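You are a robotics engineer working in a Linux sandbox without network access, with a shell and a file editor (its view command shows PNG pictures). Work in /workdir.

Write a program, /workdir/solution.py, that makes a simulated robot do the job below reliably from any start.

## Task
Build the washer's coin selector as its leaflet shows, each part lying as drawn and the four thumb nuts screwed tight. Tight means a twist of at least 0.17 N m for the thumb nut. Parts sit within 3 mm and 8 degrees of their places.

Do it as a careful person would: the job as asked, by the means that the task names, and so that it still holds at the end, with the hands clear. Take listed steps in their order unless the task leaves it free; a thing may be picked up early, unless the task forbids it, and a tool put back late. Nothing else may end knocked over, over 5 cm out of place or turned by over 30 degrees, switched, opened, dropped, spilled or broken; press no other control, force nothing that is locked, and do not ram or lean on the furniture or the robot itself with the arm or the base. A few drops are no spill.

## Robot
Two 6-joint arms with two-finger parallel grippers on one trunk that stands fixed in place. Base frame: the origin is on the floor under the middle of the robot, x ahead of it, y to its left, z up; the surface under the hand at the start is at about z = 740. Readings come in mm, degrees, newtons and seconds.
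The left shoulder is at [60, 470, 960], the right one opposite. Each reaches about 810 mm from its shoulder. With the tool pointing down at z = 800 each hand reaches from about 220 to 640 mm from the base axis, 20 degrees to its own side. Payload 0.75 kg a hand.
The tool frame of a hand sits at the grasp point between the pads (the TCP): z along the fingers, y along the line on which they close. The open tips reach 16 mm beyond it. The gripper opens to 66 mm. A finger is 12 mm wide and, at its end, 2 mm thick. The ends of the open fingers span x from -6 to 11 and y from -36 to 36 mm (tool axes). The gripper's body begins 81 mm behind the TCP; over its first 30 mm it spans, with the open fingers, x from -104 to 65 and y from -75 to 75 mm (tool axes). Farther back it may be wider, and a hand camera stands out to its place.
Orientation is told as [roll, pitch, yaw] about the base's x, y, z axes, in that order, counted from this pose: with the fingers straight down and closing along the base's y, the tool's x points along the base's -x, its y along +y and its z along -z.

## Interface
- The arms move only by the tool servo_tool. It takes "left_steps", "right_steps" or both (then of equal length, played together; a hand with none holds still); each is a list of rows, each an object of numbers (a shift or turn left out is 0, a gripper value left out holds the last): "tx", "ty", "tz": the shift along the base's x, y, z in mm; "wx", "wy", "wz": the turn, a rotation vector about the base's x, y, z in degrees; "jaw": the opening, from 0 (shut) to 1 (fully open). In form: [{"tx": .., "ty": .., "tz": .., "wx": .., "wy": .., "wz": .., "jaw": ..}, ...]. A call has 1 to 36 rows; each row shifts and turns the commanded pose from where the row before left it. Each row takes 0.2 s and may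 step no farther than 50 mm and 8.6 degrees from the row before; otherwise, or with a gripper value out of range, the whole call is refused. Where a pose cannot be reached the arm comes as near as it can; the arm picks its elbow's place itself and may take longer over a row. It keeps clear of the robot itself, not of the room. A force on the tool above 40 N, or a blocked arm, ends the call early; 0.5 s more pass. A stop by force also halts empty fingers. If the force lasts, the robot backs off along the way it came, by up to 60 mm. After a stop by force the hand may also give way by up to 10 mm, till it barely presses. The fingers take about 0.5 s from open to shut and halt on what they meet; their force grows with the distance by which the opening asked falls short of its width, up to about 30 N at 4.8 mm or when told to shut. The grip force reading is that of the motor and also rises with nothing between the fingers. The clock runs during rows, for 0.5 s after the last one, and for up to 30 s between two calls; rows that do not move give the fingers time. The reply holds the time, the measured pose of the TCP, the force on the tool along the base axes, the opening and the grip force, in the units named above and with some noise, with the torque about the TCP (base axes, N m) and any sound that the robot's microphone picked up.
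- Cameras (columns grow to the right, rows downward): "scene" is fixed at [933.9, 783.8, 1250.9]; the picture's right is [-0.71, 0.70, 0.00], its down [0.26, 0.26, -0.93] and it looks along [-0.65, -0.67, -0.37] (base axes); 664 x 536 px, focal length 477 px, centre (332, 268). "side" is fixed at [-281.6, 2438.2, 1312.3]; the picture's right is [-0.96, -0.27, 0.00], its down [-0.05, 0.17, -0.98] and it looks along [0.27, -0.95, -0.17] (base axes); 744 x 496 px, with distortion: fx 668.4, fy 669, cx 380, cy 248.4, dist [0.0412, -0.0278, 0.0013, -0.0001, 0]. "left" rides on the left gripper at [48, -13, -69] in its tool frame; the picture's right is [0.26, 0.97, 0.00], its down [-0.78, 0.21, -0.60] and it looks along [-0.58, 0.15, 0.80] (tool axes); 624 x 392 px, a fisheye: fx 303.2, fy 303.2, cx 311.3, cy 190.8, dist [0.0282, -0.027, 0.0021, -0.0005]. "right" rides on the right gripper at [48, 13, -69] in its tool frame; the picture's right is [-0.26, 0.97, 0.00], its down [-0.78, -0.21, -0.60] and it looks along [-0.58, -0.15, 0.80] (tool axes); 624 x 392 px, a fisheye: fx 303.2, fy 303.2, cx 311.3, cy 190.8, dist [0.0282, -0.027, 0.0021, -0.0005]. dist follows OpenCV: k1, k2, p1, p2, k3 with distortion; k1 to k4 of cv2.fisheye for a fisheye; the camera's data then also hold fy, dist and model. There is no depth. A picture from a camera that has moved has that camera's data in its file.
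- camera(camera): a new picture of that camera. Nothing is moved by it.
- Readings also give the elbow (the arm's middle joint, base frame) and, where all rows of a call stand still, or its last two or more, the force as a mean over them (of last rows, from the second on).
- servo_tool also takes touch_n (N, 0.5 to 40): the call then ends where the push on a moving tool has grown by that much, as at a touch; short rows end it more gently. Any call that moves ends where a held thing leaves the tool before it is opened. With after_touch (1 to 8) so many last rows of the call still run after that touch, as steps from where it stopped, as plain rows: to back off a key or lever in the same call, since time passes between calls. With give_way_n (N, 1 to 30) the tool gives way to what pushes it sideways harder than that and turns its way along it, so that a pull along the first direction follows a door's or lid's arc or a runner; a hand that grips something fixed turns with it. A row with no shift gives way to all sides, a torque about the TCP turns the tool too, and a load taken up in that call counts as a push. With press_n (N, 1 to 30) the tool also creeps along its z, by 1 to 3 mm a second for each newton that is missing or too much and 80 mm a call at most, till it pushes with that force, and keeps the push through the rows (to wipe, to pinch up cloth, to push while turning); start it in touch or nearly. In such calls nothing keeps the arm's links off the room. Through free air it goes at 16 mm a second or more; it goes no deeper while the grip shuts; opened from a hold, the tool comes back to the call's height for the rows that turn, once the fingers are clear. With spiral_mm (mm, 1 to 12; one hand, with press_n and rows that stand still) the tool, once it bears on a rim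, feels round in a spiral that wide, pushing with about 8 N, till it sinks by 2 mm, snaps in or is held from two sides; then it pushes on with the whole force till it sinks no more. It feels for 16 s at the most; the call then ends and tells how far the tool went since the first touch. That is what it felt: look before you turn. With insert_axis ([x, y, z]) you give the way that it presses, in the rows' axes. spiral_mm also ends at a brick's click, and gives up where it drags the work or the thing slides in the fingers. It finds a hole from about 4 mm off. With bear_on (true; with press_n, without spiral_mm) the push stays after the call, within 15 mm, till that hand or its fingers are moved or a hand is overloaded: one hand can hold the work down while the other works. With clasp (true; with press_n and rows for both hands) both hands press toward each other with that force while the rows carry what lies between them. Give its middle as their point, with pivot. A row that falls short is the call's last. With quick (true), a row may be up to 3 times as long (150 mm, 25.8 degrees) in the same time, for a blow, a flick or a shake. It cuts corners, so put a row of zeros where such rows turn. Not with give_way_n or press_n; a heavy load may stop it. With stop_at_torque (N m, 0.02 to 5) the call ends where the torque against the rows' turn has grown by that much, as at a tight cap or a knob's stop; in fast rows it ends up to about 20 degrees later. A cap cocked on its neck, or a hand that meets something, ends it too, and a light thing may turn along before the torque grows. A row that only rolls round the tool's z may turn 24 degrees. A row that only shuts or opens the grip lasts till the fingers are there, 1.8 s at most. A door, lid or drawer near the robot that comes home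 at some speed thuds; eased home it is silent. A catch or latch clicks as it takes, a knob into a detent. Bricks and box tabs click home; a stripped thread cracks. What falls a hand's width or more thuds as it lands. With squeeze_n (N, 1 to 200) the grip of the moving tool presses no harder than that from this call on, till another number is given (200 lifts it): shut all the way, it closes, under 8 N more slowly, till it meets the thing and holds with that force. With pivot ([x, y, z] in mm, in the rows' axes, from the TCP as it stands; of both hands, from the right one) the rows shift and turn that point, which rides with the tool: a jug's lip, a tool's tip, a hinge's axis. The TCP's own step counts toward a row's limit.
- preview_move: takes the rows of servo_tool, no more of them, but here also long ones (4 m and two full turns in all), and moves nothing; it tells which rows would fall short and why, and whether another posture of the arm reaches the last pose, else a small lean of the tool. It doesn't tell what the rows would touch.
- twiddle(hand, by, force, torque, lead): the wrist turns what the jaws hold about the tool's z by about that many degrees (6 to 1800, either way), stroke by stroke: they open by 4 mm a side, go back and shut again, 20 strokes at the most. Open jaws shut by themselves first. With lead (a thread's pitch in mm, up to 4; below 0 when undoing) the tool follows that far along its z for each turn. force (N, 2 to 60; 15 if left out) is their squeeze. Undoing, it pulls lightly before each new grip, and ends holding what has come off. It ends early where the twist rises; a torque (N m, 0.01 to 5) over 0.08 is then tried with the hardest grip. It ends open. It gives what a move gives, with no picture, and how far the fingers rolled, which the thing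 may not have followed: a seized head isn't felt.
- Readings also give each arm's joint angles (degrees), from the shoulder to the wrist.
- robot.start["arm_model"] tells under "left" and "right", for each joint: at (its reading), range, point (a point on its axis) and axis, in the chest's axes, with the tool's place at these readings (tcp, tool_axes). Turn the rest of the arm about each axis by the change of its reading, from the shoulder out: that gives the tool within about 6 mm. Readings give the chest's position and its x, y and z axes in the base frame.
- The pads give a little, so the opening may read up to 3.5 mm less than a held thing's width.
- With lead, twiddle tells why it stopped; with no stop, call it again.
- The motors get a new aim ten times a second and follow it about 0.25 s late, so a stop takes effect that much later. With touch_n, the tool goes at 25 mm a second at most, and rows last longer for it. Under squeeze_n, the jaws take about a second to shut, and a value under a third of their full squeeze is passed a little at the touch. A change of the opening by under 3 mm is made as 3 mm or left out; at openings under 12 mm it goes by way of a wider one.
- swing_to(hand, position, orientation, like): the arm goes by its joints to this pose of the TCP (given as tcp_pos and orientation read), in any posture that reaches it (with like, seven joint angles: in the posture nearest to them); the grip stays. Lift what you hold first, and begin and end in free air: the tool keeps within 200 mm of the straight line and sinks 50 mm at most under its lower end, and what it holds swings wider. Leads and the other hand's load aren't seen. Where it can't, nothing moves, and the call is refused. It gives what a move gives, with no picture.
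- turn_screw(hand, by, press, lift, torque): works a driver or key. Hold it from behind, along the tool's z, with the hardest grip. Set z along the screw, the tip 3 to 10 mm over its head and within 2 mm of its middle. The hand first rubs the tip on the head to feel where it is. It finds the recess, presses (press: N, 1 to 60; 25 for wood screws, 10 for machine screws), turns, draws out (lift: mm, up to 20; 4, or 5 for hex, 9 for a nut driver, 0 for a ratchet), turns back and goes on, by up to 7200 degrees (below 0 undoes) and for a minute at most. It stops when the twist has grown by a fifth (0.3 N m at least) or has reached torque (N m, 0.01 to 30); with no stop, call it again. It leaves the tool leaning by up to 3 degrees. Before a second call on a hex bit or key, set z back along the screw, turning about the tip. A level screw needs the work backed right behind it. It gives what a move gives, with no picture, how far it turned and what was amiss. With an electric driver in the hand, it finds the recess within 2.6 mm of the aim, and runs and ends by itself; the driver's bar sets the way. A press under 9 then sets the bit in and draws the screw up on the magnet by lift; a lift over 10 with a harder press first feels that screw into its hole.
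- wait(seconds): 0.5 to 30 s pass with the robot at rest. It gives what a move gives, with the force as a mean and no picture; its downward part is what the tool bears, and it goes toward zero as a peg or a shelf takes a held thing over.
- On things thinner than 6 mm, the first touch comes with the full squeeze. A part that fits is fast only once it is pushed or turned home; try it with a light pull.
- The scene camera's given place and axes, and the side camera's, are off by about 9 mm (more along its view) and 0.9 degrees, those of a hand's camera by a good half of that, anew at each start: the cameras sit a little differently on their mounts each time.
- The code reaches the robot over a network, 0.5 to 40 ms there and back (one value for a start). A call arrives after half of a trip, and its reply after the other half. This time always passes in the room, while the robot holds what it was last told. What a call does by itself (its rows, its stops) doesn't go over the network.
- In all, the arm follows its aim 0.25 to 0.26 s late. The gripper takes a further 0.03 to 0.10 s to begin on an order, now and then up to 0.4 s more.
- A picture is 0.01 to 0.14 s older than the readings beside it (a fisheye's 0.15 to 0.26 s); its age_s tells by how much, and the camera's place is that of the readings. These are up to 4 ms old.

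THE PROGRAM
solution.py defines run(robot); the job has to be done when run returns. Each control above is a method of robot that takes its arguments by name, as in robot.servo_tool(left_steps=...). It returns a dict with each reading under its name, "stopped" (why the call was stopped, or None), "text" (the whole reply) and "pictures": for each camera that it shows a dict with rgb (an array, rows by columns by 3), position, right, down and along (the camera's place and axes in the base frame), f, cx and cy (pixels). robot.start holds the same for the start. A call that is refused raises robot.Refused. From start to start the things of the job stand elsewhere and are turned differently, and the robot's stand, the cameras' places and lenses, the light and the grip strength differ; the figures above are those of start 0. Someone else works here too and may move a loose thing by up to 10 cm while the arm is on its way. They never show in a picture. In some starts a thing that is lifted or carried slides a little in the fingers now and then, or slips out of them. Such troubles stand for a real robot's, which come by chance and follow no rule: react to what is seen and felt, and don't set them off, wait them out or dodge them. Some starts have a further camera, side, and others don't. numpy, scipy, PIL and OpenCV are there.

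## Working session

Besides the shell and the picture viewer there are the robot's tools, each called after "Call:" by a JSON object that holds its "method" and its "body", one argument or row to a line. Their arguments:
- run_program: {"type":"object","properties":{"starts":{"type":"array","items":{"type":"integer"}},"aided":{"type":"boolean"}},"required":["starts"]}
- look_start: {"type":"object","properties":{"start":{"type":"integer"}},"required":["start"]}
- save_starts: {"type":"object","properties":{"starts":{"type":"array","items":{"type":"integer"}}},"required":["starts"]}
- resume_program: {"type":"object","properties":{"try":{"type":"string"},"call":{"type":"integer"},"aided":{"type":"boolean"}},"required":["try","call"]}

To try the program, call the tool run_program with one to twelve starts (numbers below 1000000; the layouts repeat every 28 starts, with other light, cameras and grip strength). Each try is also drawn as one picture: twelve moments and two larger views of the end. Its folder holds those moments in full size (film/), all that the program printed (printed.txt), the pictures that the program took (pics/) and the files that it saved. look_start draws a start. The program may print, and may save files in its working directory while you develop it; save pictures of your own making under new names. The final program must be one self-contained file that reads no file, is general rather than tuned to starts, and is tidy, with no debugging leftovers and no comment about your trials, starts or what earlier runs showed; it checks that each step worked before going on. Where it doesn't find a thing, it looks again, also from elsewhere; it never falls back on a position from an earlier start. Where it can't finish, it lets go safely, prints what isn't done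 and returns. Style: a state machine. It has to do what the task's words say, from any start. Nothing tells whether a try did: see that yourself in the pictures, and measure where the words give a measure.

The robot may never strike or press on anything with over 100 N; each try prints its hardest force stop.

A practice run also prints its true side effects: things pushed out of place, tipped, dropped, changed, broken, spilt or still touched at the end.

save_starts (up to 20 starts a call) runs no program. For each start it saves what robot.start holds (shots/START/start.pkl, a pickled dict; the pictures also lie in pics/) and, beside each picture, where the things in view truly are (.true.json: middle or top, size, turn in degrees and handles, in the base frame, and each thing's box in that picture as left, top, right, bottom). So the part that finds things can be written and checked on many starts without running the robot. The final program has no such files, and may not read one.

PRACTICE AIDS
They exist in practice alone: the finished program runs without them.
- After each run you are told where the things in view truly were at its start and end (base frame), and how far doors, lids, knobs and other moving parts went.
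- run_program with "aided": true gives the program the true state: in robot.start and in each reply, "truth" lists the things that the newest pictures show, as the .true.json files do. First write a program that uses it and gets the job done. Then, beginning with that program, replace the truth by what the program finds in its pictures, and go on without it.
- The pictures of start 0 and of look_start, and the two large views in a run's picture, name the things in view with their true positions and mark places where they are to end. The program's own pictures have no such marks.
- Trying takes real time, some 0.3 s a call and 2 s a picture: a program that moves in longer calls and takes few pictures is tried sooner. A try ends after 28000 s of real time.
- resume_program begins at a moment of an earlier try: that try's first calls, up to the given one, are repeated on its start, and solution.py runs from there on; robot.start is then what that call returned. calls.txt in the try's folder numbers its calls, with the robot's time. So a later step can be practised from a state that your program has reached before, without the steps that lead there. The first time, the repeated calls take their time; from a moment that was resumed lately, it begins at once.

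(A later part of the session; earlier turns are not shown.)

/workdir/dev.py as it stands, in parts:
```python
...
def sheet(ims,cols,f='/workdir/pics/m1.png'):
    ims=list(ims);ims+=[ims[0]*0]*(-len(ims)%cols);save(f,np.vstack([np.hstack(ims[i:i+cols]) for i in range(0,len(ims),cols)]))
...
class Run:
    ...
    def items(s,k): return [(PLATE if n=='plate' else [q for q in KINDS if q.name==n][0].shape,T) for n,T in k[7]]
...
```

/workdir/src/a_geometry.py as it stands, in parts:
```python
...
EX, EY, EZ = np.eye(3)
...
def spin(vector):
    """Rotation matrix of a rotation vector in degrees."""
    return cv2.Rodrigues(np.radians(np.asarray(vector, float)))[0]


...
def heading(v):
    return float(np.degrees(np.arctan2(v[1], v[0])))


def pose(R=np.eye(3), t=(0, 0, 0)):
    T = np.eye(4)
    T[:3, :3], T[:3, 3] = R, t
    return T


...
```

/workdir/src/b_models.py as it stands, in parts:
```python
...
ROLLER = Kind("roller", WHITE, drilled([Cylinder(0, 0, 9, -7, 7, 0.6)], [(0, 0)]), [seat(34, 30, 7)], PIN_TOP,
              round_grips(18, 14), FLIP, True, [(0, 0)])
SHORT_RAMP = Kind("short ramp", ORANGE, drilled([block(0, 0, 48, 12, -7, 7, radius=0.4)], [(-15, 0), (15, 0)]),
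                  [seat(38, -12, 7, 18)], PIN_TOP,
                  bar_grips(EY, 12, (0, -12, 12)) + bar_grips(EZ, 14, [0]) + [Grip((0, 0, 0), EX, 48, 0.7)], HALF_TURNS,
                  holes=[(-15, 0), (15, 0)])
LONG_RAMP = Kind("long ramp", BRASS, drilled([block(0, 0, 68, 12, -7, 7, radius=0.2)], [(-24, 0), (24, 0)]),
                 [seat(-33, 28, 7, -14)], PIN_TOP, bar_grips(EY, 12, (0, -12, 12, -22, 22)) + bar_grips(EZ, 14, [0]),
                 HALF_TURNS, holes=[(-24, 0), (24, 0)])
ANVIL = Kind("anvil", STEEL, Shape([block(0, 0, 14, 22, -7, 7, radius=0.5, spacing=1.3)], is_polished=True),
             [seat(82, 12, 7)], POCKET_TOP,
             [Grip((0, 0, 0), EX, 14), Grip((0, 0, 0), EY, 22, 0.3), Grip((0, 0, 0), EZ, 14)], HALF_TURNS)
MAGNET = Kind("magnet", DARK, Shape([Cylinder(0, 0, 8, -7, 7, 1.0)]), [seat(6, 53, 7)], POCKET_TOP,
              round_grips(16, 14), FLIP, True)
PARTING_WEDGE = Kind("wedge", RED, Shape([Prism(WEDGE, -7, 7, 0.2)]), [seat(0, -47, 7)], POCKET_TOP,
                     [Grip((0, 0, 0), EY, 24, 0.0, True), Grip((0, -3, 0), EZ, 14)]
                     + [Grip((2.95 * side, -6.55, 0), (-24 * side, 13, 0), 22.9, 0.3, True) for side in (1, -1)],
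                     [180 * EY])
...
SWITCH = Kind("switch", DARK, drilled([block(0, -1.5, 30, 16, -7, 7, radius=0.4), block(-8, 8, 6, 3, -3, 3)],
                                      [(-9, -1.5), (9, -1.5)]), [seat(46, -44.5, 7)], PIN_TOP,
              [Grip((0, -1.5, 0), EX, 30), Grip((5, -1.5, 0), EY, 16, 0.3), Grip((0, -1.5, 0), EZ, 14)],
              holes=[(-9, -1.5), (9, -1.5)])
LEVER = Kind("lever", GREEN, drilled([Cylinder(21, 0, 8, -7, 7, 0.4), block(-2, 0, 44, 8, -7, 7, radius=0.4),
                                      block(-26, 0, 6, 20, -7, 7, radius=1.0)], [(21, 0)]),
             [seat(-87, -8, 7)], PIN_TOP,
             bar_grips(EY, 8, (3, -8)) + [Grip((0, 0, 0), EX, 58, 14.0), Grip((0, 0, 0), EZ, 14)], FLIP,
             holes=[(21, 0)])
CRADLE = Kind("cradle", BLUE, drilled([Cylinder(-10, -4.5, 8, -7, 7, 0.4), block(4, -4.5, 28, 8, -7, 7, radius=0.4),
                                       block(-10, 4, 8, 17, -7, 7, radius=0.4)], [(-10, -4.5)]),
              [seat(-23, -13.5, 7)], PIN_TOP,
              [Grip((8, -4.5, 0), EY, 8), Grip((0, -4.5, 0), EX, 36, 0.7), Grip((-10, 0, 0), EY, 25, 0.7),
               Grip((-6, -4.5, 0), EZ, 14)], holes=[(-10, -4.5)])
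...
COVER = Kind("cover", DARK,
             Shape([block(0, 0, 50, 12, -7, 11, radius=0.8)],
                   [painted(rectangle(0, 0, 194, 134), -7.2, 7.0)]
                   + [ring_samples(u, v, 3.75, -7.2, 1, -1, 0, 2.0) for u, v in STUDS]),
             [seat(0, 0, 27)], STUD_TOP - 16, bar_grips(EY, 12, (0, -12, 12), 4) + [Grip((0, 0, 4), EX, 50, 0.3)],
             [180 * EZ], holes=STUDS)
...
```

Call:
{"method": "run_program", "body": {
  "starts": [461816,638240,654702,690874,942728,140313,624922,164829,536338,528028,839703,258805]
}}

```text
start 461816: the program ran to its end; ended at 2564 s after 1543 calls; force stops 0; side effects: none; picture: runs/041_start461816/film.png
truly, at the start (base frame, mm): long coin ramp middle [622.0, 174.0, 756.0], turned 43.0 degrees; short coin ramp middle [505.0, -251.0, 758.0], turned -113.0 degrees; parting wedge middle [631.0, 37.0, 752.0], turned 116.0 degrees; brake magnet middle [566.0, -152.0, 758.0], turned -62.0 degrees; gauge roller middle [322.0, -260.0, 758.0], turned -148.0 degrees; bounce anvil middle [360.0, -302.0, 758.0], turned -44.0 degrees; coin cradle middle [299.0, -21.0, 758.0], turned 90.0 degrees; return lever middle [424.0, -242.0, 758.0], turned 23.0 degrees; counting switch middle [311.0, 33.0, 758.0], turned -131.0 degrees; selector cover middle [540.0, 325.0, 776.0], turned -90.0 degrees; cover spacer middle [329.0, -81.0, 759.0], turned -78.0 degrees; cover spacer middle [444.0, 242.0, 759.0], turned 52.0 degrees; cover spacer middle [375.0, 329.0, 759.0], turned 123.0 degrees; cover spacer middle [450.0, 384.0, 759.0], turned -49.0 degrees; thumb nut middle [384.0, 291.0, 757.0], turned 93.0 degrees; thumb nut middle [346.0, -41.0, 757.0], turned 16.0 degrees
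truly, at the end (base frame, mm): long coin ramp middle [512.0, 82.0, 768.0], turned 76.0 degrees; short coin ramp middle [472.0, 12.0, 768.0], turned -72.0 degrees; parting wedge middle [437.0, 50.0, 768.0], turned -91.0 degrees; brake magnet middle [537.0, 43.0, 768.0], turned -2.0 degrees; gauge roller middle [514.0, 15.0, 768.0], turned -176.0 degrees; bounce anvil middle [495.0, -33.0, 768.0], turned -91.0 degrees; coin cradle middle [471.0, 72.0, 768.0], turned -90.0 degrees; return lever middle [476.0, 137.0, 768.0], turned -90.0 degrees; counting switch middle [439.0, 3.0, 768.0], turned -91.0 degrees; selector cover middle [485.0, 48.0, 788.0], turned 90.0 degrees; cover spacer middle [536.0, -34.0, 769.0], turned 39.0 degrees; cover spacer middle [430.0, -33.0, 769.0], turned 53.0 degrees; cover spacer middle [431.0, 133.0, 769.0], turned 37.0 degrees; cover spacer middle [537.0, 132.0, 769.0], turned 5.0 degrees; thumb nut middle [538.0, 132.0, 787.0], turned -23.0 degrees; thumb nut middle [536.0, -34.0, 787.0], turned -70.0 degrees
A nut is tight: it has taken twists of 0.30 and 0.28 N m.
A nut is tight: it has taken twists of 0.24 and 0.27 N m.
A nut is tight: it has taken twists of 0.24 and 0.23 N m.
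A nut is tight: it has taken twists of 0.20 and 0.19 N m.
The coin selector is built.

start 638240: the program ran to its end; ended at 2388 s after 1431 calls; force stops 0; side effects: none; picture: runs/041_start638240/film.png
truly, at the start (base frame, mm): long coin ramp middle [651.0, 148.0, 747.0], turned -119.0 degrees; short coin ramp middle [464.0, -345.0, 758.0], turned -15.0 degrees; parting wedge middle [294.0, -10.0, 758.0], turned 124.0 degrees; brake magnet middle [599.0, -142.0, 758.0], turned -115.0 degrees; gauge roller middle [417.0, -284.0, 758.0], turned 50.0 degrees; bounce anvil middle [573.0, -356.0, 758.0], turned -119.0 degrees; coin cradle middle [324.0, -210.0, 758.0], turned -79.0 degrees; return lever middle [347.0, -285.0, 758.0], turned 23.0 degrees; counting switch middle [497.0, -137.0, 758.0], turned -36.0 degrees; selector cover middle [540.0, 325.0, 776.0], turned -90.0 degrees; cover spacer middle [348.0, -36.0, 759.0], turned 27.0 degrees; cover spacer middle [604.0, 204.0, 759.0], turned 40.0 degrees; cover spacer middle [388.0, 346.0, 759.0], turned -177.0 degrees; cover spacer middle [451.0, 512.0, 746.0], turned -2.0 degrees; thumb nut middle [447.0, -95.0, 757.0], turned -67.0 degrees; thumb nut middle [420.0, 209.0, 757.0], turned -164.0 degrees
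truly, at the end (base frame, mm): long coin ramp middle [507.0, 86.0, 768.0], turned -102.0 degrees; short coin ramp middle [469.0, 15.0, 768.0], turned -71.0 degrees; parting wedge middle [433.0, 52.0, 768.0], turned -89.0 degrees; brake magnet middle [533.0, 48.0, 768.0], turned -39.0 degrees; gauge roller middle [511.0, 19.0, 768.0], turned -176.0 degrees; bounce anvil middle [494.0, -29.0, 768.0], turned -88.0 degrees; coin cradle middle [466.0, 75.0, 768.0], turned -88.0 degrees; return lever middle [469.0, 140.0, 768.0], turned -88.0 degrees; counting switch middle [437.0, 6.0, 768.0], turned -89.0 degrees; selector cover middle [480.0, 52.0, 788.0], turned -89.0 degrees; cover spacer middle [534.0, -30.0, 769.0], turned 13.0 degrees; cover spacer middle [428.0, -31.0, 769.0], turned 54.0 degrees; cover spacer middle [425.0, 135.0, 769.0], turned -54.0 degrees; cover spacer middle [531.0, 137.0, 769.0], turned -141.0 degrees; thumb nut middle [535.0, -29.0, 787.0], turned 139.0 degrees; thumb nut middle [429.0, -32.0, 787.0], turned -150.0 degrees
A nut is tight: it has taken twists of 0.29 and 0.34 N m.
A nut is tight: it has taken twists of 0.33 and 0.33 N m.
A nut is tight: it has taken twists of 0.34 and 0.34 N m.
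A nut is tight: it has taken twists of 0.22 and 0.22 N m.
The coin selector is built.

start 654702: the program ran to its end; ended at 3143 s after 2040 calls; force stops 0; side effects: none; picture: runs/041_start654702/film.png
truly, at the start (base frame, mm): long coin ramp middle [524.0, -256.0, 758.0], turned -101.0 degrees; short coin ramp middle [592.0, -445.0, 758.0], turned 151.0 degrees; parting wedge middle [345.0, -128.0, 758.0], turned 90.0 degrees; brake magnet middle [366.0, -78.0, 758.0], turned 166.0 degrees; gauge roller middle [620.0, -383.0, 758.0], turned 23.0 degrees; bounce anvil middle [439.0, -396.0, 758.0], turned -125.0 degrees; coin cradle middle [621.0, -162.0, 758.0], turned 160.0 degrees; return lever middle [351.0, -301.0, 758.0], turned -53.0 degrees; counting switch middle [522.0, -129.0, 758.0], turned -29.0 degrees; selector cover middle [590.0, 275.0, 776.0], turned -90.0 degrees; cover spacer middle [380.0, 136.0, 759.0], turned -117.0 degrees; cover spacer middle [565.0, 120.0, 759.0], turned 66.0 degrees; cover spacer middle [410.0, 308.0, 759.0], turned 35.0 degrees; cover spacer middle [388.0, 440.0, 759.0], turned 0.0 degrees; thumb nut middle [421.0, -20.0, 757.0], turned 124.0 degrees; thumb nut middle [642.0, 67.0, 757.0], turned 167.0 degrees
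truly, at the end (base frame, mm): long coin ramp middle [557.0, 31.0, 768.0], turned -107.0 degrees; short coin ramp middle [513.0, -39.0, 768.0], turned 105.0 degrees; parting wedge middle [480.0, 2.0, 768.0], turned -93.0 degrees; brake magnet middle [579.0, -9.0, 768.0], turned 34.0 degrees; gauge roller middle [555.0, -36.0, 768.0], turned 7.0 degrees; bounce anvil middle [535.0, -83.0, 768.0], turned -93.0 degrees; coin cradle middle [514.0, 23.0, 768.0], turned -93.0 degrees; return lever middle [524.0, 87.0, 768.0], turned -93.0 degrees; counting switch middle [480.0, -45.0, 768.0], turned -93.0 degrees; selector cover middle [526.0, -1.0, 788.0], turned -93.0 degrees; cover spacer middle [470.0, -81.0, 769.0], turned -163.0 degrees; cover spacer middle [584.0, 79.0, 769.0], turned 95.0 degrees; cover spacer middle [576.0, -87.0, 769.0], turned 67.0 degrees; cover spacer middle [478.0, 85.0, 769.0], turned -175.0 degrees; thumb nut middle [576.0, -86.0, 787.0], turned 104.0 degrees; thumb nut middle [470.0, -81.0, 787.0], turned 157.0 degrees
A move was stopped: it found no way there; nothing moved
A nut is tight: it has taken twists of 0.40 and 0.36 N m.
A nut is tight: it has taken twists of 0.39 and 0.35 N m.
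A nut is tight: it has taken twists of 0.26 and 0.25 N m.
A nut is tight: it has taken twists of 0.39 and 0.36 N m.
The coin selector is built.

start 690874: the program ran to its end; ended at 2604 s after 1531 calls; force stops 1, the hardest at 40 N; side effects: none; picture: runs/041_start690874/film.png
truly, at the start (base frame, mm): long coin ramp middle [341.0, 4.0, 758.0], turned 4.0 degrees; short coin ramp middle [407.0, -255.0, 758.0], turned 27.0 degrees; parting wedge middle [640.0, -127.0, 746.0], turned -92.0 degrees; brake magnet middle [382.0, 122.0, 758.0], turned 68.0 degrees; gauge roller middle [572.0, -319.0, 758.0], turned 10.0 degrees; bounce anvil middle [604.0, -325.0, 758.0], turned 7.0 degrees; coin cradle middle [486.0, -136.0, 758.0], turned 71.0 degrees; return lever middle [316.0, -248.0, 758.0], turned 77.0 degrees; counting switch middle [382.0, -61.0, 758.0], turned 99.0 degrees; selector cover middle [540.0, 325.0, 776.0], turned -90.0 degrees; cover spacer middle [642.0, 302.0, 748.0], turned -126.0 degrees; cover spacer middle [356.0, 165.0, 759.0], turned 114.0 degrees; cover spacer middle [318.0, 357.0, 759.0], turned -116.0 degrees; cover spacer middle [374.0, 384.0, 759.0], turned 149.0 degrees; thumb nut middle [417.0, 178.0, 757.0], turned -68.0 degrees; thumb nut middle [361.0, 84.0, 757.0], turned -88.0 degrees
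truly, at the end (base frame, mm): long coin ramp middle [512.0, 83.0, 768.0], turned -105.0 degrees; short coin ramp middle [471.0, 12.0, 768.0], turned -73.0 degrees; parting wedge middle [436.0, 51.0, 768.0], turned -91.0 degrees; brake magnet middle [536.0, 44.0, 768.0], turned -151.0 degrees; gauge roller middle [513.0, 16.0, 768.0], turned 80.0 degrees; bounce anvil middle [494.0, -32.0, 768.0], turned 88.0 degrees; coin cradle middle [471.0, 74.0, 768.0], turned -90.0 degrees; return lever middle [477.0, 138.0, 768.0], turned -91.0 degrees; counting switch middle [438.0, 5.0, 768.0], turned -91.0 degrees; selector cover middle [483.0, 50.0, 788.0], turned -91.0 degrees; cover spacer middle [535.0, -33.0, 769.0], turned -24.0 degrees; cover spacer middle [431.0, 134.0, 769.0], turned -163.0 degrees; cover spacer middle [538.0, 132.0, 769.0], turned -52.0 degrees; cover spacer middle [429.0, -32.0, 769.0], turned -133.0 degrees; thumb nut middle [537.0, 133.0, 787.0], turned -23.0 degrees; thumb nut middle [535.0, -33.0, 787.0], turned -99.0 degrees
A nut is tight: it has taken twists of 0.29 and 0.24 N m.
A nut is tight: it has taken twists of 0.25 and 0.27 N m.
A nut is tight: it has taken twists of 0.30 and 0.23 N m.
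A nut is tight: it has taken twists of 0.28 and 0.28 N m.
The coin selector is built.

start 942728: the program ran to its end; ended at 2491 s after 1507 calls; force stops 0; side effects: none; picture: runs/041_start942728/film.png
truly, at the start (base frame, mm): long coin ramp middle [353.0, -90.0, 758.0], turned -47.0 degrees; short coin ramp middle [602.0, -453.0, 758.0], turned 175.0 degrees; parting wedge middle [389.0, -306.0, 758.0], turned 102.0 degrees; brake magnet middle [640.0, -177.0, 747.0], turned -89.0 degrees; gauge roller middle [611.0, -418.0, 758.0], turned -88.0 degrees; bounce anvil middle [504.0, -498.0, 758.0], turned 15.0 degrees; coin cradle middle [305.0, -284.0, 758.0], turned 47.0 degrees; return lever middle [388.0, -421.0, 758.0], turned -125.0 degrees; counting switch middle [665.0, -236.0, 747.0], turned -179.0 degrees; selector cover middle [540.0, 225.0, 776.0], turned -90.0 degrees; cover spacer middle [445.0, 163.0, 759.0], turned 8.0 degrees; cover spacer middle [412.0, 77.0, 759.0], turned -40.0 degrees; cover spacer middle [396.0, 235.0, 759.0], turned 5.0 degrees; cover spacer middle [406.0, 366.0, 759.0], turned -80.0 degrees; thumb nut middle [580.0, 18.0, 757.0], turned -99.0 degrees; thumb nut middle [317.0, 39.0, 757.0], turned 100.0 degrees
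truly, at the end (base frame, mm): long coin ramp middle [512.0, -18.0, 768.0], turned -105.0 degrees; short coin ramp middle [470.0, -88.0, 768.0], turned -73.0 degrees; parting wedge middle [435.0, -49.0, 768.0], turned -92.0 degrees; brake magnet middle [536.0, -57.0, 768.0], turned -28.0 degrees; gauge roller middle [512.0, -85.0, 768.0], turned 98.0 degrees; bounce anvil middle [493.0, -132.0, 768.0], turned 88.0 degrees; coin cradle middle [470.0, -27.0, 768.0], turned -91.0 degrees; return lever middle [477.0, 37.0, 768.0], turned -92.0 degrees; counting switch middle [437.0, -95.0, 768.0], turned -91.0 degrees; selector cover middle [483.0, -51.0, 788.0], turned -91.0 degrees; cover spacer middle [432.0, 35.0, 769.0], turned 10.0 degrees; cover spacer middle [533.0, -135.0, 769.0], turned -101.0 degrees; cover spacer middle [538.0, 31.0, 769.0], turned 79.0 degrees; cover spacer middle [427.0, -132.0, 769.0], turned 77.0 degrees; thumb nut middle [428.0, -132.0, 787.0], turned -35.0 degrees; thumb nut middle [534.0, -135.0, 787.0], turned 134.0 degrees
A nut is tight: it has taken twists of 0.25 and 0.24 N m.
A nut is tight: it has taken twists of 0.22 and 0.19 N m.
A nut is tight: it has taken twists of 0.22 and 0.23 N m.
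A nut is tight: it has taken twists of 0.22 and 0.22 N m.
The coin selector is built.

start 140313: the program ran to its end; ended at 2645 s after 1625 calls; force stops 0; side effects: none; picture: runs/041_start140313/film.png
truly, at the start (base frame, mm): long coin ramp middle [369.0, -147.0, 758.0], turned -145.0 degrees; short coin ramp middle [396.0, -284.0, 758.0], turned 169.0 degrees; parting wedge middle [313.0, 111.0, 758.0], turned 136.0 degrees; brake magnet middle [546.0, -80.0, 758.0], turned -85.0 degrees; gauge roller middle [598.0, -251.0, 758.0], turned -14.0 degrees; bounce anvil middle [569.0, -372.0, 758.0], turned -16.0 degrees; coin cradle middle [634.0, -136.0, 747.0], turned -96.0 degrees; return lever middle [613.0, -328.0, 758.0], turned 96.0 degrees; counting switch middle [472.0, -203.0, 758.0], turned -118.0 degrees; selector cover middle [540.0, 325.0, 776.0], turned -90.0 degrees; cover spacer middle [299.0, -20.0, 759.0], turned -136.0 degrees; cover spacer middle [342.0, 52.0, 759.0], turned 156.0 degrees; cover spacer middle [311.0, 320.0, 759.0], turned 139.0 degrees; cover spacer middle [390.0, 397.0, 759.0], turned -113.0 degrees; thumb nut middle [383.0, 84.0, 757.0], turned 161.0 degrees; thumb nut middle [385.0, 152.0, 757.0], turned 37.0 degrees
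truly, at the end (base frame, mm): long coin ramp middle [511.0, 84.0, 768.0], turned 75.0 degrees; short coin ramp middle [470.0, 13.0, 768.0], turned -73.0 degrees; parting wedge middle [435.0, 52.0, 768.0], turned -91.0 degrees; brake magnet middle [535.0, 44.0, 768.0], turned 142.0 degrees; gauge roller middle [512.0, 16.0, 768.0], turned -59.0 degrees; bounce anvil middle [493.0, -32.0, 768.0], turned -91.0 degrees; coin cradle middle [469.0, 74.0, 768.0], turned -91.0 degrees; return lever middle [475.0, 138.0, 768.0], turned -91.0 degrees; counting switch middle [437.0, 5.0, 768.0], turned -90.0 degrees; selector cover middle [482.0, 51.0, 788.0], turned 89.0 degrees; cover spacer middle [428.0, -31.0, 769.0], turned 137.0 degrees; cover spacer middle [535.0, -33.0, 769.0], turned 66.0 degrees; cover spacer middle [430.0, 134.0, 769.0], turned 63.0 degrees; cover spacer middle [536.0, 133.0, 769.0], turned -40.0 degrees; thumb nut middle [428.0, -32.0, 787.0], turned 13.0 degrees; thumb nut middle [534.0, -33.0, 787.0], turned -47.0 degrees
The magnet does not sit in its place and is fitted again.
A nut is tight: it has taken twists of 0.40 and 0.34 N m.
A nut is tight: it has taken twists of 0.34 and 0.30 N m.
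A nut is tight: it has taken twists of 0.36 and 0.36 N m.
A nut is tight: it has taken twists of 0.27 and 0.29 N m.
The coin selector is built.

start 624922: the program ran to its end; ended at 2886 s after 1854 calls; force stops 0; side effects: none; picture: runs/041_start624922/film.png
truly, at the start (base frame, mm): long coin ramp middle [614.0, -92.0, 758.0], turned -177.0 degrees; short coin ramp middle [594.0, -380.0, 758.0], turned 133.0 degrees; parting wedge middle [633.0, 41.0, 758.0], turned -130.0 degrees; brake magnet middle [410.0, -29.0, 758.0], turned 46.0 degrees; gauge roller middle [580.0, -243.0, 758.0], turned -36.0 degrees; bounce anvil middle [640.0, -296.0, 758.0], turned -96.0 degrees; coin cradle middle [479.0, -153.0, 758.0], turned 82.0 degrees; return lever middle [372.0, -248.0, 758.0], turned 149.0 degrees; counting switch middle [434.0, 43.0, 758.0], turned 123.0 degrees; selector cover middle [590.0, 325.0, 776.0], turned -90.0 degrees; cover spacer middle [457.0, -69.0, 759.0], turned 61.0 degrees; cover spacer middle [380.0, 38.0, 759.0], turned 102.0 degrees; cover spacer middle [357.0, 325.0, 759.0], turned -22.0 degrees; cover spacer middle [467.0, 482.0, 759.0], turned -12.0 degrees; thumb nut middle [421.0, 270.0, 757.0], turned 171.0 degrees; thumb nut middle [436.0, 95.0, 757.0], turned -130.0 degrees
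truly, at the end (base frame, mm): long coin ramp middle [554.0, 85.0, 768.0], turned 78.0 degrees; short coin ramp middle [516.0, 13.0, 768.0], turned 109.0 degrees; parting wedge middle [480.0, 49.0, 768.0], turned -89.0 degrees; brake magnet middle [580.0, 46.0, 768.0], turned -171.0 degrees; gauge roller middle [558.0, 18.0, 768.0], turned 53.0 degrees; bounce anvil middle [541.0, -31.0, 768.0], turned 92.0 degrees; coin cradle middle [513.0, 73.0, 768.0], turned -89.0 degrees; return lever middle [517.0, 138.0, 768.0], turned -88.0 degrees; counting switch middle [483.0, 4.0, 768.0], turned -88.0 degrees; selector cover middle [527.0, 50.0, 788.0], turned -89.0 degrees; cover spacer middle [476.0, -34.0, 769.0], turned -70.0 degrees; cover spacer middle [582.0, -31.0, 769.0], turned 65.0 degrees; cover spacer middle [578.0, 135.0, 769.0], turned -159.0 degrees; cover spacer middle [472.0, 132.0, 769.0], turned 68.0 degrees; thumb nut middle [476.0, -34.0, 787.0], turned 7.0 degrees; thumb nut middle [578.0, 135.0, 787.0], turned -68.0 degrees
The long ramp has slipped out of the fingers.
A nut is tight: it has taken twists of 0.39 and 0.42 N m.
A nut is tight: it has taken twists of 0.41 and 0.44 N m.
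A nut is tight: it has taken twists of 0.38 and 0.36 N m.
A nut is tight: it has taken twists of 0.25 and 0.30 N m.
The coin selector is built.

start 164829: the program ran to its end; ended at 2177 s after 1331 calls; force stops 0; side effects: none; picture: runs/041_start164829/film.png
truly, at the start (base frame, mm): long coin ramp middle [626.0, -123.0, 755.0], turned 128.0 degrees; short coin ramp middle [357.0, -418.0, 758.0], turned -139.0 degrees; parting wedge middle [371.0, -224.0, 758.0], turned -13.0 degrees; brake magnet middle [633.0, -184.0, 747.0], turned 8.0 degrees; gauge roller middle [419.0, -459.0, 758.0], turned -172.0 degrees; bounce anvil middle [442.0, -341.0, 758.0], turned 89.0 degrees; coin cradle middle [591.0, -301.0, 758.0], turned 82.0 degrees; return lever middle [487.0, -502.0, 757.0], turned 22.0 degrees; counting switch middle [381.0, 32.0, 758.0], turned 94.0 degrees; selector cover middle [540.0, 225.0, 776.0], turned -90.0 degrees; cover spacer middle [396.0, -37.0, 759.0], turned -70.0 degrees; cover spacer middle [506.0, 78.0, 759.0], turned -42.0 degrees; cover spacer middle [389.0, 256.0, 759.0], turned 149.0 degrees; cover spacer middle [407.0, 386.0, 759.0], turned -156.0 degrees; thumb nut middle [376.0, -156.0, 757.0], turned -147.0 degrees; thumb nut middle [337.0, -8.0, 757.0], turned 176.0 degrees
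truly, at the end (base frame, mm): long coin ramp middle [514.0, -16.0, 768.0], turned 76.0 degrees; short coin ramp middle [474.0, -88.0, 768.0], turned 108.0 degrees; parting wedge middle [439.0, -50.0, 768.0], turned -90.0 degrees; brake magnet middle [539.0, -55.0, 768.0], turned 25.0 degrees; gauge roller middle [516.0, -83.0, 768.0], turned 149.0 degrees; bounce anvil middle [498.0, -131.0, 768.0], turned -90.0 degrees; coin cradle middle [473.0, -26.0, 768.0], turned -90.0 degrees; return lever middle [478.0, 38.0, 768.0], turned -90.0 degrees; counting switch middle [442.0, -96.0, 768.0], turned -90.0 degrees; selector cover middle [486.0, -49.0, 788.0], turned -90.0 degrees; cover spacer middle [433.0, -133.0, 769.0], turned 40.0 degrees; cover spacer middle [540.0, -132.0, 769.0], turned 71.0 degrees; cover spacer middle [539.0, 34.0, 769.0], turned -90.0 degrees; cover spacer middle [433.0, 34.0, 769.0], turned -145.0 degrees; thumb nut middle [433.0, -132.0, 787.0], turned -122.0 degrees; thumb nut middle [539.0, -132.0, 787.0], turned 125.0 degrees
A nut is tight: it has taken twists of 0.33 and 0.34 N m.
A nut is tight: it has taken twists of 0.38 and 0.34 N m.
A nut is tight: it has taken twists of 0.30 and 0.35 N m.
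A nut is tight: it has taken twists of 0.31 and 0.23 N m.
The coin selector is built.

start 536338: the program ran to its end; ended at 2292 s after 1399 calls; force stops 0; side effects: none; picture: runs/041_start536338/film.png
truly, at the start (base frame, mm): long coin ramp middle [604.0, -132.0, 758.0], turned 24.0 degrees; short coin ramp middle [512.0, -306.0, 758.0], turned -55.0 degrees; parting wedge middle [591.0, 136.0, 758.0], turned -41.0 degrees; brake magnet middle [667.0, -133.0, 747.0], turned 63.0 degrees; gauge roller middle [353.0, -243.0, 758.0], turned 30.0 degrees; bounce anvil middle [471.0, -352.0, 758.0], turned -71.0 degrees; coin cradle middle [466.0, -202.0, 758.0], turned -75.0 degrees; return lever middle [566.0, -326.0, 758.0], turned -117.0 degrees; counting switch middle [321.0, -113.0, 758.0], turned -141.0 degrees; selector cover middle [540.0, 325.0, 776.0], turned -90.0 degrees; cover spacer middle [633.0, 37.0, 748.0], turned -49.0 degrees; cover spacer middle [521.0, 203.0, 759.0], turned -7.0 degrees; cover spacer middle [420.0, 340.0, 759.0], turned -90.0 degrees; cover spacer middle [449.0, 425.0, 759.0], turned 99.0 degrees; thumb nut middle [429.0, -107.0, 757.0], turned 72.0 degrees; thumb nut middle [290.0, 70.0, 757.0], turned 73.0 degrees
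truly, at the end (base frame, mm): long coin ramp middle [507.0, 86.0, 768.0], turned -102.0 degrees; short coin ramp middle [469.0, 14.0, 768.0], turned 110.0 degrees; parting wedge middle [433.0, 51.0, 768.0], turned -88.0 degrees; brake magnet middle [533.0, 47.0, 768.0], turned 3.0 degrees; gauge roller middle [511.0, 19.0, 768.0], turned -31.0 degrees; bounce anvil middle [494.0, -29.0, 768.0], turned 92.0 degrees; coin cradle middle [466.0, 75.0, 768.0], turned -88.0 degrees; return lever middle [469.0, 139.0, 768.0], turned -87.0 degrees; counting switch middle [437.0, 5.0, 768.0], turned -88.0 degrees; selector cover middle [481.0, 51.0, 788.0], turned 92.0 degrees; cover spacer middle [535.0, -29.0, 769.0], turned -66.0 degrees; cover spacer middle [425.0, 133.0, 769.0], turned -38.0 degrees; cover spacer middle [530.0, 137.0, 769.0], turned -74.0 degrees; cover spacer middle [430.0, -33.0, 769.0], turned -98.0 degrees; thumb nut middle [429.0, -33.0, 787.0], turned 83.0 degrees; thumb nut middle [535.0, -29.0, 787.0], turned 108.0 degrees
A nut is tight: it has taken twists of 0.29 and 0.29 N m.
The nut has slipped out of the fingers.
A nut is tight: it has taken twists of 0.27 and 0.27 N m.
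A nut is tight: it has taken twists of 0.29 and 0.27 N m.
A nut is tight: it has taken twists of 0.33 and 0.32 N m.
The coin selector is built.

start 528028: the program ran to its end; ended at 2351 s after 1430 calls; force stops 0; side effects: none; picture: runs/041_start528028/film.png
truly, at the start (base frame, mm): long coin ramp middle [614.0, 76.0, 758.0], turned 30.0 degrees; short coin ramp middle [417.0, -317.0, 758.0], turned -4.0 degrees; parting wedge middle [364.0, 174.0, 758.0], turned -8.0 degrees; brake magnet middle [382.0, -46.0, 758.0], turned 162.0 degrees; gauge roller middle [372.0, -225.0, 758.0], turned -149.0 degrees; bounce anvil middle [608.0, -298.0, 758.0], turned -138.0 degrees; coin cradle middle [389.0, 17.0, 758.0], turned -74.0 degrees; return lever middle [514.0, -250.0, 758.0], turned -16.0 degrees; counting switch middle [587.0, -19.0, 758.0], turned 23.0 degrees; selector cover middle [540.0, 375.0, 776.0], turned -90.0 degrees; cover spacer middle [295.0, 82.0, 759.0], turned 128.0 degrees; cover spacer middle [306.0, 155.0, 759.0], turned 52.0 degrees; cover spacer middle [420.0, 390.0, 759.0], turned -90.0 degrees; cover spacer middle [396.0, 564.0, 746.0], turned 2.0 degrees; thumb nut middle [632.0, 240.0, 748.0], turned 5.0 degrees; thumb nut middle [379.0, 358.0, 757.0], turned 73.0 degrees
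truly, at the end (base frame, mm): long coin ramp middle [513.0, 134.0, 768.0], turned -103.0 degrees; short coin ramp middle [473.0, 63.0, 768.0], turned -72.0 degrees; parting wedge middle [437.0, 101.0, 768.0], turned -90.0 degrees; brake magnet middle [538.0, 95.0, 768.0], turned 179.0 degrees; gauge roller middle [515.0, 67.0, 768.0], turned -42.0 degrees; bounce anvil middle [496.0, 18.0, 768.0], turned -90.0 degrees; coin cradle middle [471.0, 124.0, 768.0], turned -90.0 degrees; return lever middle [477.0, 188.0, 768.0], turned -90.0 degrees; counting switch middle [440.0, 55.0, 768.0], turned -91.0 degrees; selector cover middle [484.0, 101.0, 788.0], turned 90.0 degrees; cover spacer middle [432.0, 18.0, 769.0], turned 157.0 degrees; cover spacer middle [538.0, 183.0, 769.0], turned 138.0 degrees; cover spacer middle [432.0, 184.0, 769.0], turned 42.0 degrees; cover spacer middle [537.0, 18.0, 769.0], turned 113.0 degrees; thumb nut middle [538.0, 18.0, 787.0], turned -74.0 degrees; thumb nut middle [538.0, 184.0, 787.0], turned 15.0 degrees
A nut is tight: it has taken twists of 0.38 and 0.32 N m.
A nut is tight: it has taken twists of 0.34 and 0.31 N m.
A nut is tight: it has taken twists of 0.36 and 0.33 N m.
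A nut is tight: it has taken twists of 0.24 and 0.24 N m.
The coin selector is built.

start 839703: the program ran to its end; ended at 2682 s after 1655 calls; force stops 1, the hardest at 40 N; side effects: none; picture: runs/041_start839703/film.png
truly, at the start (base frame, mm): long coin ramp middle [613.0, -177.0, 758.0], turned 89.0 degrees; short coin ramp middle [443.0, -272.0, 758.0], turned -45.0 degrees; parting wedge middle [564.0, -118.0, 758.0], turned -5.0 degrees; brake magnet middle [642.0, -161.0, 747.0], turned 76.0 degrees; gauge roller middle [426.0, -318.0, 758.0], turned -180.0 degrees; bounce anvil middle [485.0, -323.0, 758.0], turned -2.0 degrees; coin cradle middle [641.0, 121.0, 751.0], turned 114.0 degrees; return lever middle [338.0, -246.0, 758.0], turned -119.0 degrees; counting switch middle [465.0, -195.0, 758.0], turned -136.0 degrees; selector cover middle [540.0, 325.0, 776.0], turned -90.0 degrees; cover spacer middle [399.0, 307.0, 759.0], turned 115.0 degrees; cover spacer middle [294.0, 255.0, 759.0], turned -146.0 degrees; cover spacer middle [420.0, 340.0, 759.0], turned -90.0 degrees; cover spacer middle [401.0, 464.0, 759.0], turned -37.0 degrees; thumb nut middle [573.0, 192.0, 757.0], turned 55.0 degrees; thumb nut middle [355.0, 259.0, 757.0], turned 11.0 degrees
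truly, at the end (base frame, mm): long coin ramp middle [509.0, 88.0, 768.0], turned -107.0 degrees; short coin ramp middle [466.0, 18.0, 768.0], turned 106.0 degrees; parting wedge middle [433.0, 58.0, 768.0], turned -93.0 degrees; brake magnet middle [532.0, 47.0, 768.0], turned 135.0 degrees; gauge roller middle [508.0, 20.0, 768.0], turned -91.0 degrees; bounce anvil middle [488.0, -26.0, 768.0], turned 87.0 degrees; coin cradle middle [467.0, 79.0, 768.0], turned -93.0 degrees; return lever middle [476.0, 143.0, 768.0], turned -93.0 degrees; counting switch middle [433.0, 11.0, 768.0], turned -92.0 degrees; selector cover middle [480.0, 55.0, 788.0], turned -93.0 degrees; cover spacer middle [528.0, -30.0, 769.0], turned 126.0 degrees; cover spacer middle [430.0, 141.0, 769.0], turned -43.0 degrees; cover spacer middle [536.0, 135.0, 769.0], turned -139.0 degrees; cover spacer middle [423.0, -24.0, 769.0], turned -176.0 degrees; thumb nut middle [536.0, 136.0, 787.0], turned 175.0 degrees; thumb nut middle [430.0, 141.0, 787.0], turned -28.0 degrees
The spacer has slipped out of the fingers.
A move was stopped: stopped in row 4 (left hand): the force on the tool passed its limit at 40 N (the readings are from after the stop); the commanded pose is now the measured one
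A nut is tight: it has taken twists of 0.29 and 0.32 N m.
A nut is tight: it has taken twists of 0.27 and 0.26 N m.
A nut is tight: it has taken twists of 0.30 and 0.26 N m.
A nut is tight: it has taken twists of 0.19 and 0.19 N m.
The coin selector is built.

start 258805: the program ran to its end; ended at 2372 s after 1393 calls; force stops 0; side effects: none; picture: runs/041_start258805/film.png
truly, at the start (base frame, mm): long coin ramp middle [315.0, -103.0, 758.0], turned -119.0 degrees; short coin ramp middle [504.0, -467.0, 758.0], turned 173.0 degrees; parting wedge middle [585.0, 24.0, 758.0], turned -28.0 degrees; brake magnet middle [469.0, -201.0, 758.0], turned 117.0 degrees; gauge roller middle [583.0, -350.0, 758.0], turned 83.0 degrees; bounce anvil middle [614.0, -405.0, 758.0], turned -53.0 degrees; coin cradle middle [634.0, -164.0, 751.0], turned 95.0 degrees; return lever middle [392.0, -346.0, 758.0], turned 68.0 degrees; counting switch middle [454.0, -281.0, 758.0], turned 30.0 degrees; selector cover middle [540.0, 225.0, 776.0], turned -90.0 degrees; cover spacer middle [599.0, -133.0, 759.0], turned -42.0 degrees; cover spacer middle [302.0, 53.0, 759.0], turned -133.0 degrees; cover spacer middle [320.0, 252.0, 759.0], turned -3.0 degrees; cover spacer middle [355.0, 366.0, 759.0], turned 124.0 degrees; thumb nut middle [379.0, -25.0, 757.0], turned -122.0 degrees; thumb nut middle [344.0, 116.0, 757.0], turned 28.0 degrees
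truly, at the end (base frame, mm): long coin ramp middle [515.0, -18.0, 768.0], turned 76.0 degrees; short coin ramp middle [473.0, -89.0, 768.0], turned 108.0 degrees; parting wedge middle [439.0, -50.0, 768.0], turned -90.0 degrees; brake magnet middle [539.0, -57.0, 768.0], turned -108.0 degrees; gauge roller middle [515.0, -85.0, 768.0], turned 118.0 degrees; bounce anvil middle [497.0, -133.0, 768.0], turned -90.0 degrees; coin cradle middle [472.0, -28.0, 768.0], turned -91.0 degrees; return lever middle [479.0, 36.0, 768.0], turned -91.0 degrees; counting switch middle [441.0, -96.0, 768.0], turned -90.0 degrees; selector cover middle [486.0, -50.0, 788.0], turned -91.0 degrees; cover spacer middle [432.0, -133.0, 769.0], turned -76.0 degrees; cover spacer middle [538.0, -134.0, 769.0], turned 100.0 degrees; cover spacer middle [540.0, 32.0, 769.0], turned 63.0 degrees; cover spacer middle [434.0, 33.0, 769.0], turned -143.0 degrees; thumb nut middle [432.0, -133.0, 787.0], turned -130.0 degrees; thumb nut middle [538.0, -134.0, 787.0], turned -41.0 degrees
A nut is tight: it has taken twists of 0.33 and 0.31 N m.
A nut is tight: it has taken twists of 0.31 and 0.26 N m.
A nut is tight: it has taken twists of 0.21 and 0.21 N m.
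A nut is tight: it has taken twists of 0.27 and 0.28 N m.
The coin selector is built.
```

```bash
cd /workdir && cat > t80.py <<'E'
from dev import *
D={
461816:"512 82 76;472 12 -72;437 50 -91;537 43;514 15;495 -33 -91;471 72 -90;476 137 -90;439 3 -91;485 48 90;536 -34;430 -33;431 133;537 132",
638240:"507 86 -102;469 15 -71;433 52 -89;533 48;511 19;494 -29 -88;466 75 -88;469 140 -88;437 6 -89;480 52 -89;534 -30;428 -31;425 135;531 137",
654702:"557 31 -107;513 -39 105;480 2 -93;579 -9;555 -36;535 -83 -93;514 23 -93;524 87 -93;480 -45 -93;526 -1 -93;470 -81;584 79;576 -87;478 85",
690874:"512 83 -105;471 12 -73;436 51 -91;536 44;513 16;494 -32 88;471 74 -90;477 138 -91;438 5 -91;483 50 -91;535 -33;431 134;538 132;429 -32",
942728:"512 -18 -105;470 -88 -73;435 -49 -92;536 -57;512 -85;493 -132 88;470 -27 -91;477 37 -92;437 -95 -91;483 -51 -91;432 35;533 -135;538 31;427 -132",
140313:"511 84 75;470 13 -73;435 52 -91;535 44;512 16;493 -32 -91;469 74 -91;475 138 -91;437 5 -90;482 51 89;428 -31;535 -33;430 134;536 133",
624922:"554 85 78;516 13 109;480 49 -89;580 46;558 18;541 -31 92;513 73 -89;517 138 -88;483 4 -88;527 50 -89;476 -34;582 -31;578 135;472 132",
164829:"514 -16 76;474 -88 108;439 -50 -90;539 -55;516 -83;498 -131 -90;473 -26 -90;478 38 -90;442 -96 -90;486 -49 -90;433 -133;540 -132;539 34;433 34",
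536338:"507 86 -102;469 14 110;433 51 -88;533 47;511 19;494 -29 92;466 75 -88;469 139 -87;437 5 -88;481 51 92;535 -29;425 133;530 137;430 -33",
528028:"513 134 -103;473 63 -72;437 101 -90;538 95;515 67;496 18 -90;471 124 -90;477 188 -90;440 55 -91;484 101 90;432 18;538 183;432 184;537 18",
839703:"509 88 -107;466 18 106;433 58 -93;532 47;508 20;488 -26 87;467 79 -93;476 143 -93;433 11 -92;480 55 -93;528 -30;430 141;536 135;423 -24",
258805:"515 -18 76;473 -89 108;439 -50 -90;539 -57;515 -85;497 -133 -90;472 -28 -91;479 36 -91;441 -96 -90;486 -50 -91;432 -133;538 -134;540 32;434 33"}
K=[LONG_RAMP,SHORT_RAMP,PARTING_WEDGE,MAGNET,ROLLER,ANVIL,CRADLE,LEVER,SWITCH,COVER]
def judge(n,s):
    r=[list(map(float,x.split())) for x in s.split(';')];sp=np.array([x[:2] for x in r[10:14]]);c=sp.mean(0)
    far=sp[sp[:,0]>c[0]].mean(0)-sp[sp[:,0]<c[0]].mean(0);right=sp[sp[:,1]<c[1]].mean(0)-sp[sp[:,1]>c[1]].mean(0)
    yaw=(166*heading(right)+106*(heading(far)-90))/272;P=pose(spin(yaw*EZ),[*c,761])
    d=[np.linalg.norm((P@k.seats[0])[:2,3]-x[:2]) for k,x in zip(K,r)]
    a=[abs((x[2]-heading((P@k.seats[0])[:,0])+(h:=90 if k in(LONG_RAMP,SHORT_RAMP,ANVIL,COVER) else 180))%(2*h)-h) for k,x in zip(K,r) if len(x)>2]
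    print(n,f'plate yaw {yaw:.1f}; worst shift {max(d):.1f} mm ({K[np.argmax(d)].name}); worst turn {max(a):.1f} deg')
if __name__=='__main__':
    for n,s in D.items(): judge(n,s)
E
python3 t80.py; for n in 690874 839703; do echo $n; grep -v "s servo_tool$\|s swing_to$\|s camera$" runs/041_start$n/calls.txt | head; done; ls runs/041_start839703/pics | tail -3
```

```text
461816 plate yaw -90.4; worst shift 2.1 mm (cover); worst turn 0.6 deg
638240 plate yaw -89.1; worst shift 1.2 mm (switch); worst turn 1.1 deg
654702 plate yaw -92.9; worst shift 1.0 mm (cover); worst turn 0.1 deg
690874 plate yaw -90.8; worst shift 1.1 mm (cradle); worst turn 1.2 deg
942728 plate yaw -91.8; worst shift 1.2 mm (anvil); worst turn 0.8 deg
140313 plate yaw -90.6; worst shift 0.8 mm (wedge); worst turn 0.6 deg
624922 plate yaw -88.5; worst shift 0.9 mm (switch); worst turn 0.5 deg
164829 plate yaw -89.8; worst shift 0.8 mm (short ramp); worst turn 0.2 deg
536338 plate yaw -88.1; worst shift 1.4 mm (cover); worst turn 1.1 deg
528028 plate yaw -90.2; worst shift 0.8 mm (anvil); worst turn 1.2 deg
839703 plate yaw -92.9; worst shift 1.3 mm (anvil); worst turn 0.9 deg
258805 plate yaw -90.6; worst shift 1.0 mm (cradle); worst turn 0.6 deg
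690874
839703
996_left.png
998_left.json
998_left.png
```

```bash
cd /workdir && cat t70.py; cat > t81.py <<'E'
import glob,sys,cv2,numpy as np
from dev import *
ims=[]
for d in sorted(glob.glob('runs/'+sys.argv[1]+'_start*')):
    fs=sorted(glob.glob(d+'/pics/*.png'),key=lambda f:int(f.split('/')[-1].split('_')[0]))
    im=cv2.imread(fs[int(sys.argv[2])])[::-1,::-1,::-1];im=np.ascontiguousarray(im[60:392,60:564]);cv2.putText(im,d.split('start')[1],(5,20),0,.6,(255,255,0),2);ims.append(im)
sheet(ims,3)
E
python3 t81.py 041 -2
```

```text
from dev import *
import dev
def pics(run):
    fs=sorted(glob.glob(f'/workdir/runs/{run}/pics/*_left.png')+glob.glob(f'/workdir/runs/{run}/pics/*_right.png'),key=lambda f:int(f.split('/')[-1].split('_')[0]))
    return fs
if __name__=='__main__':
    fs=pics(sys.argv[1])[2:][int(sys.argv[2]):int(sys.argv[3])]
    ims=[]
    for f in fs:
        im=cv2.imread(f)[::-1,::-1,::-1].copy();im=cv2.resize(im,None,fx=.62,fy=.62,interpolation=cv2.INTER_AREA);cv2.putText(im,f.split('/')[-1],(3,14),0,.5,(255,0,255),1);ims.append(im)
    sheet(ims,4)
```

View /workdir/pics/m1.png

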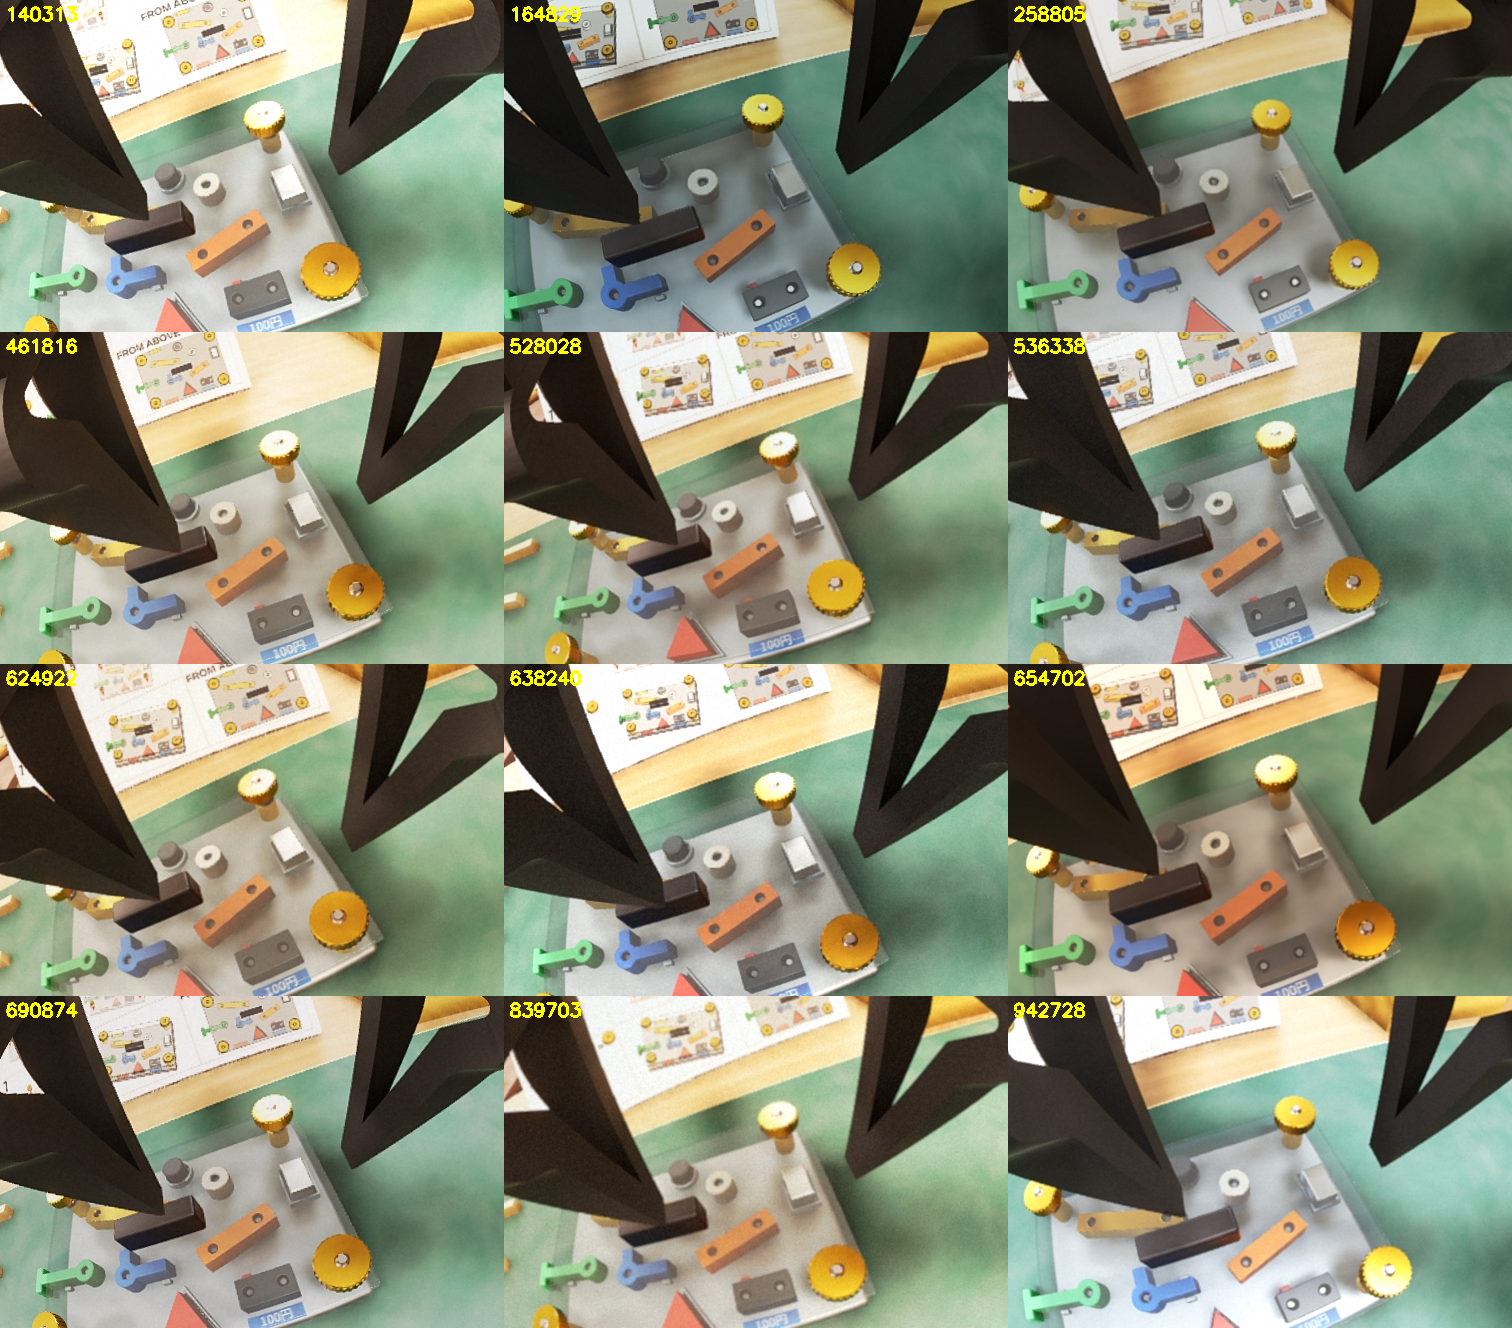

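```bash
cd /workdir && sed -i 's/im\[60:392,60:564\]/im[40:392,40:600]/' t81.py && python3 t81.py 041 -3
```

```text
(no output)
```

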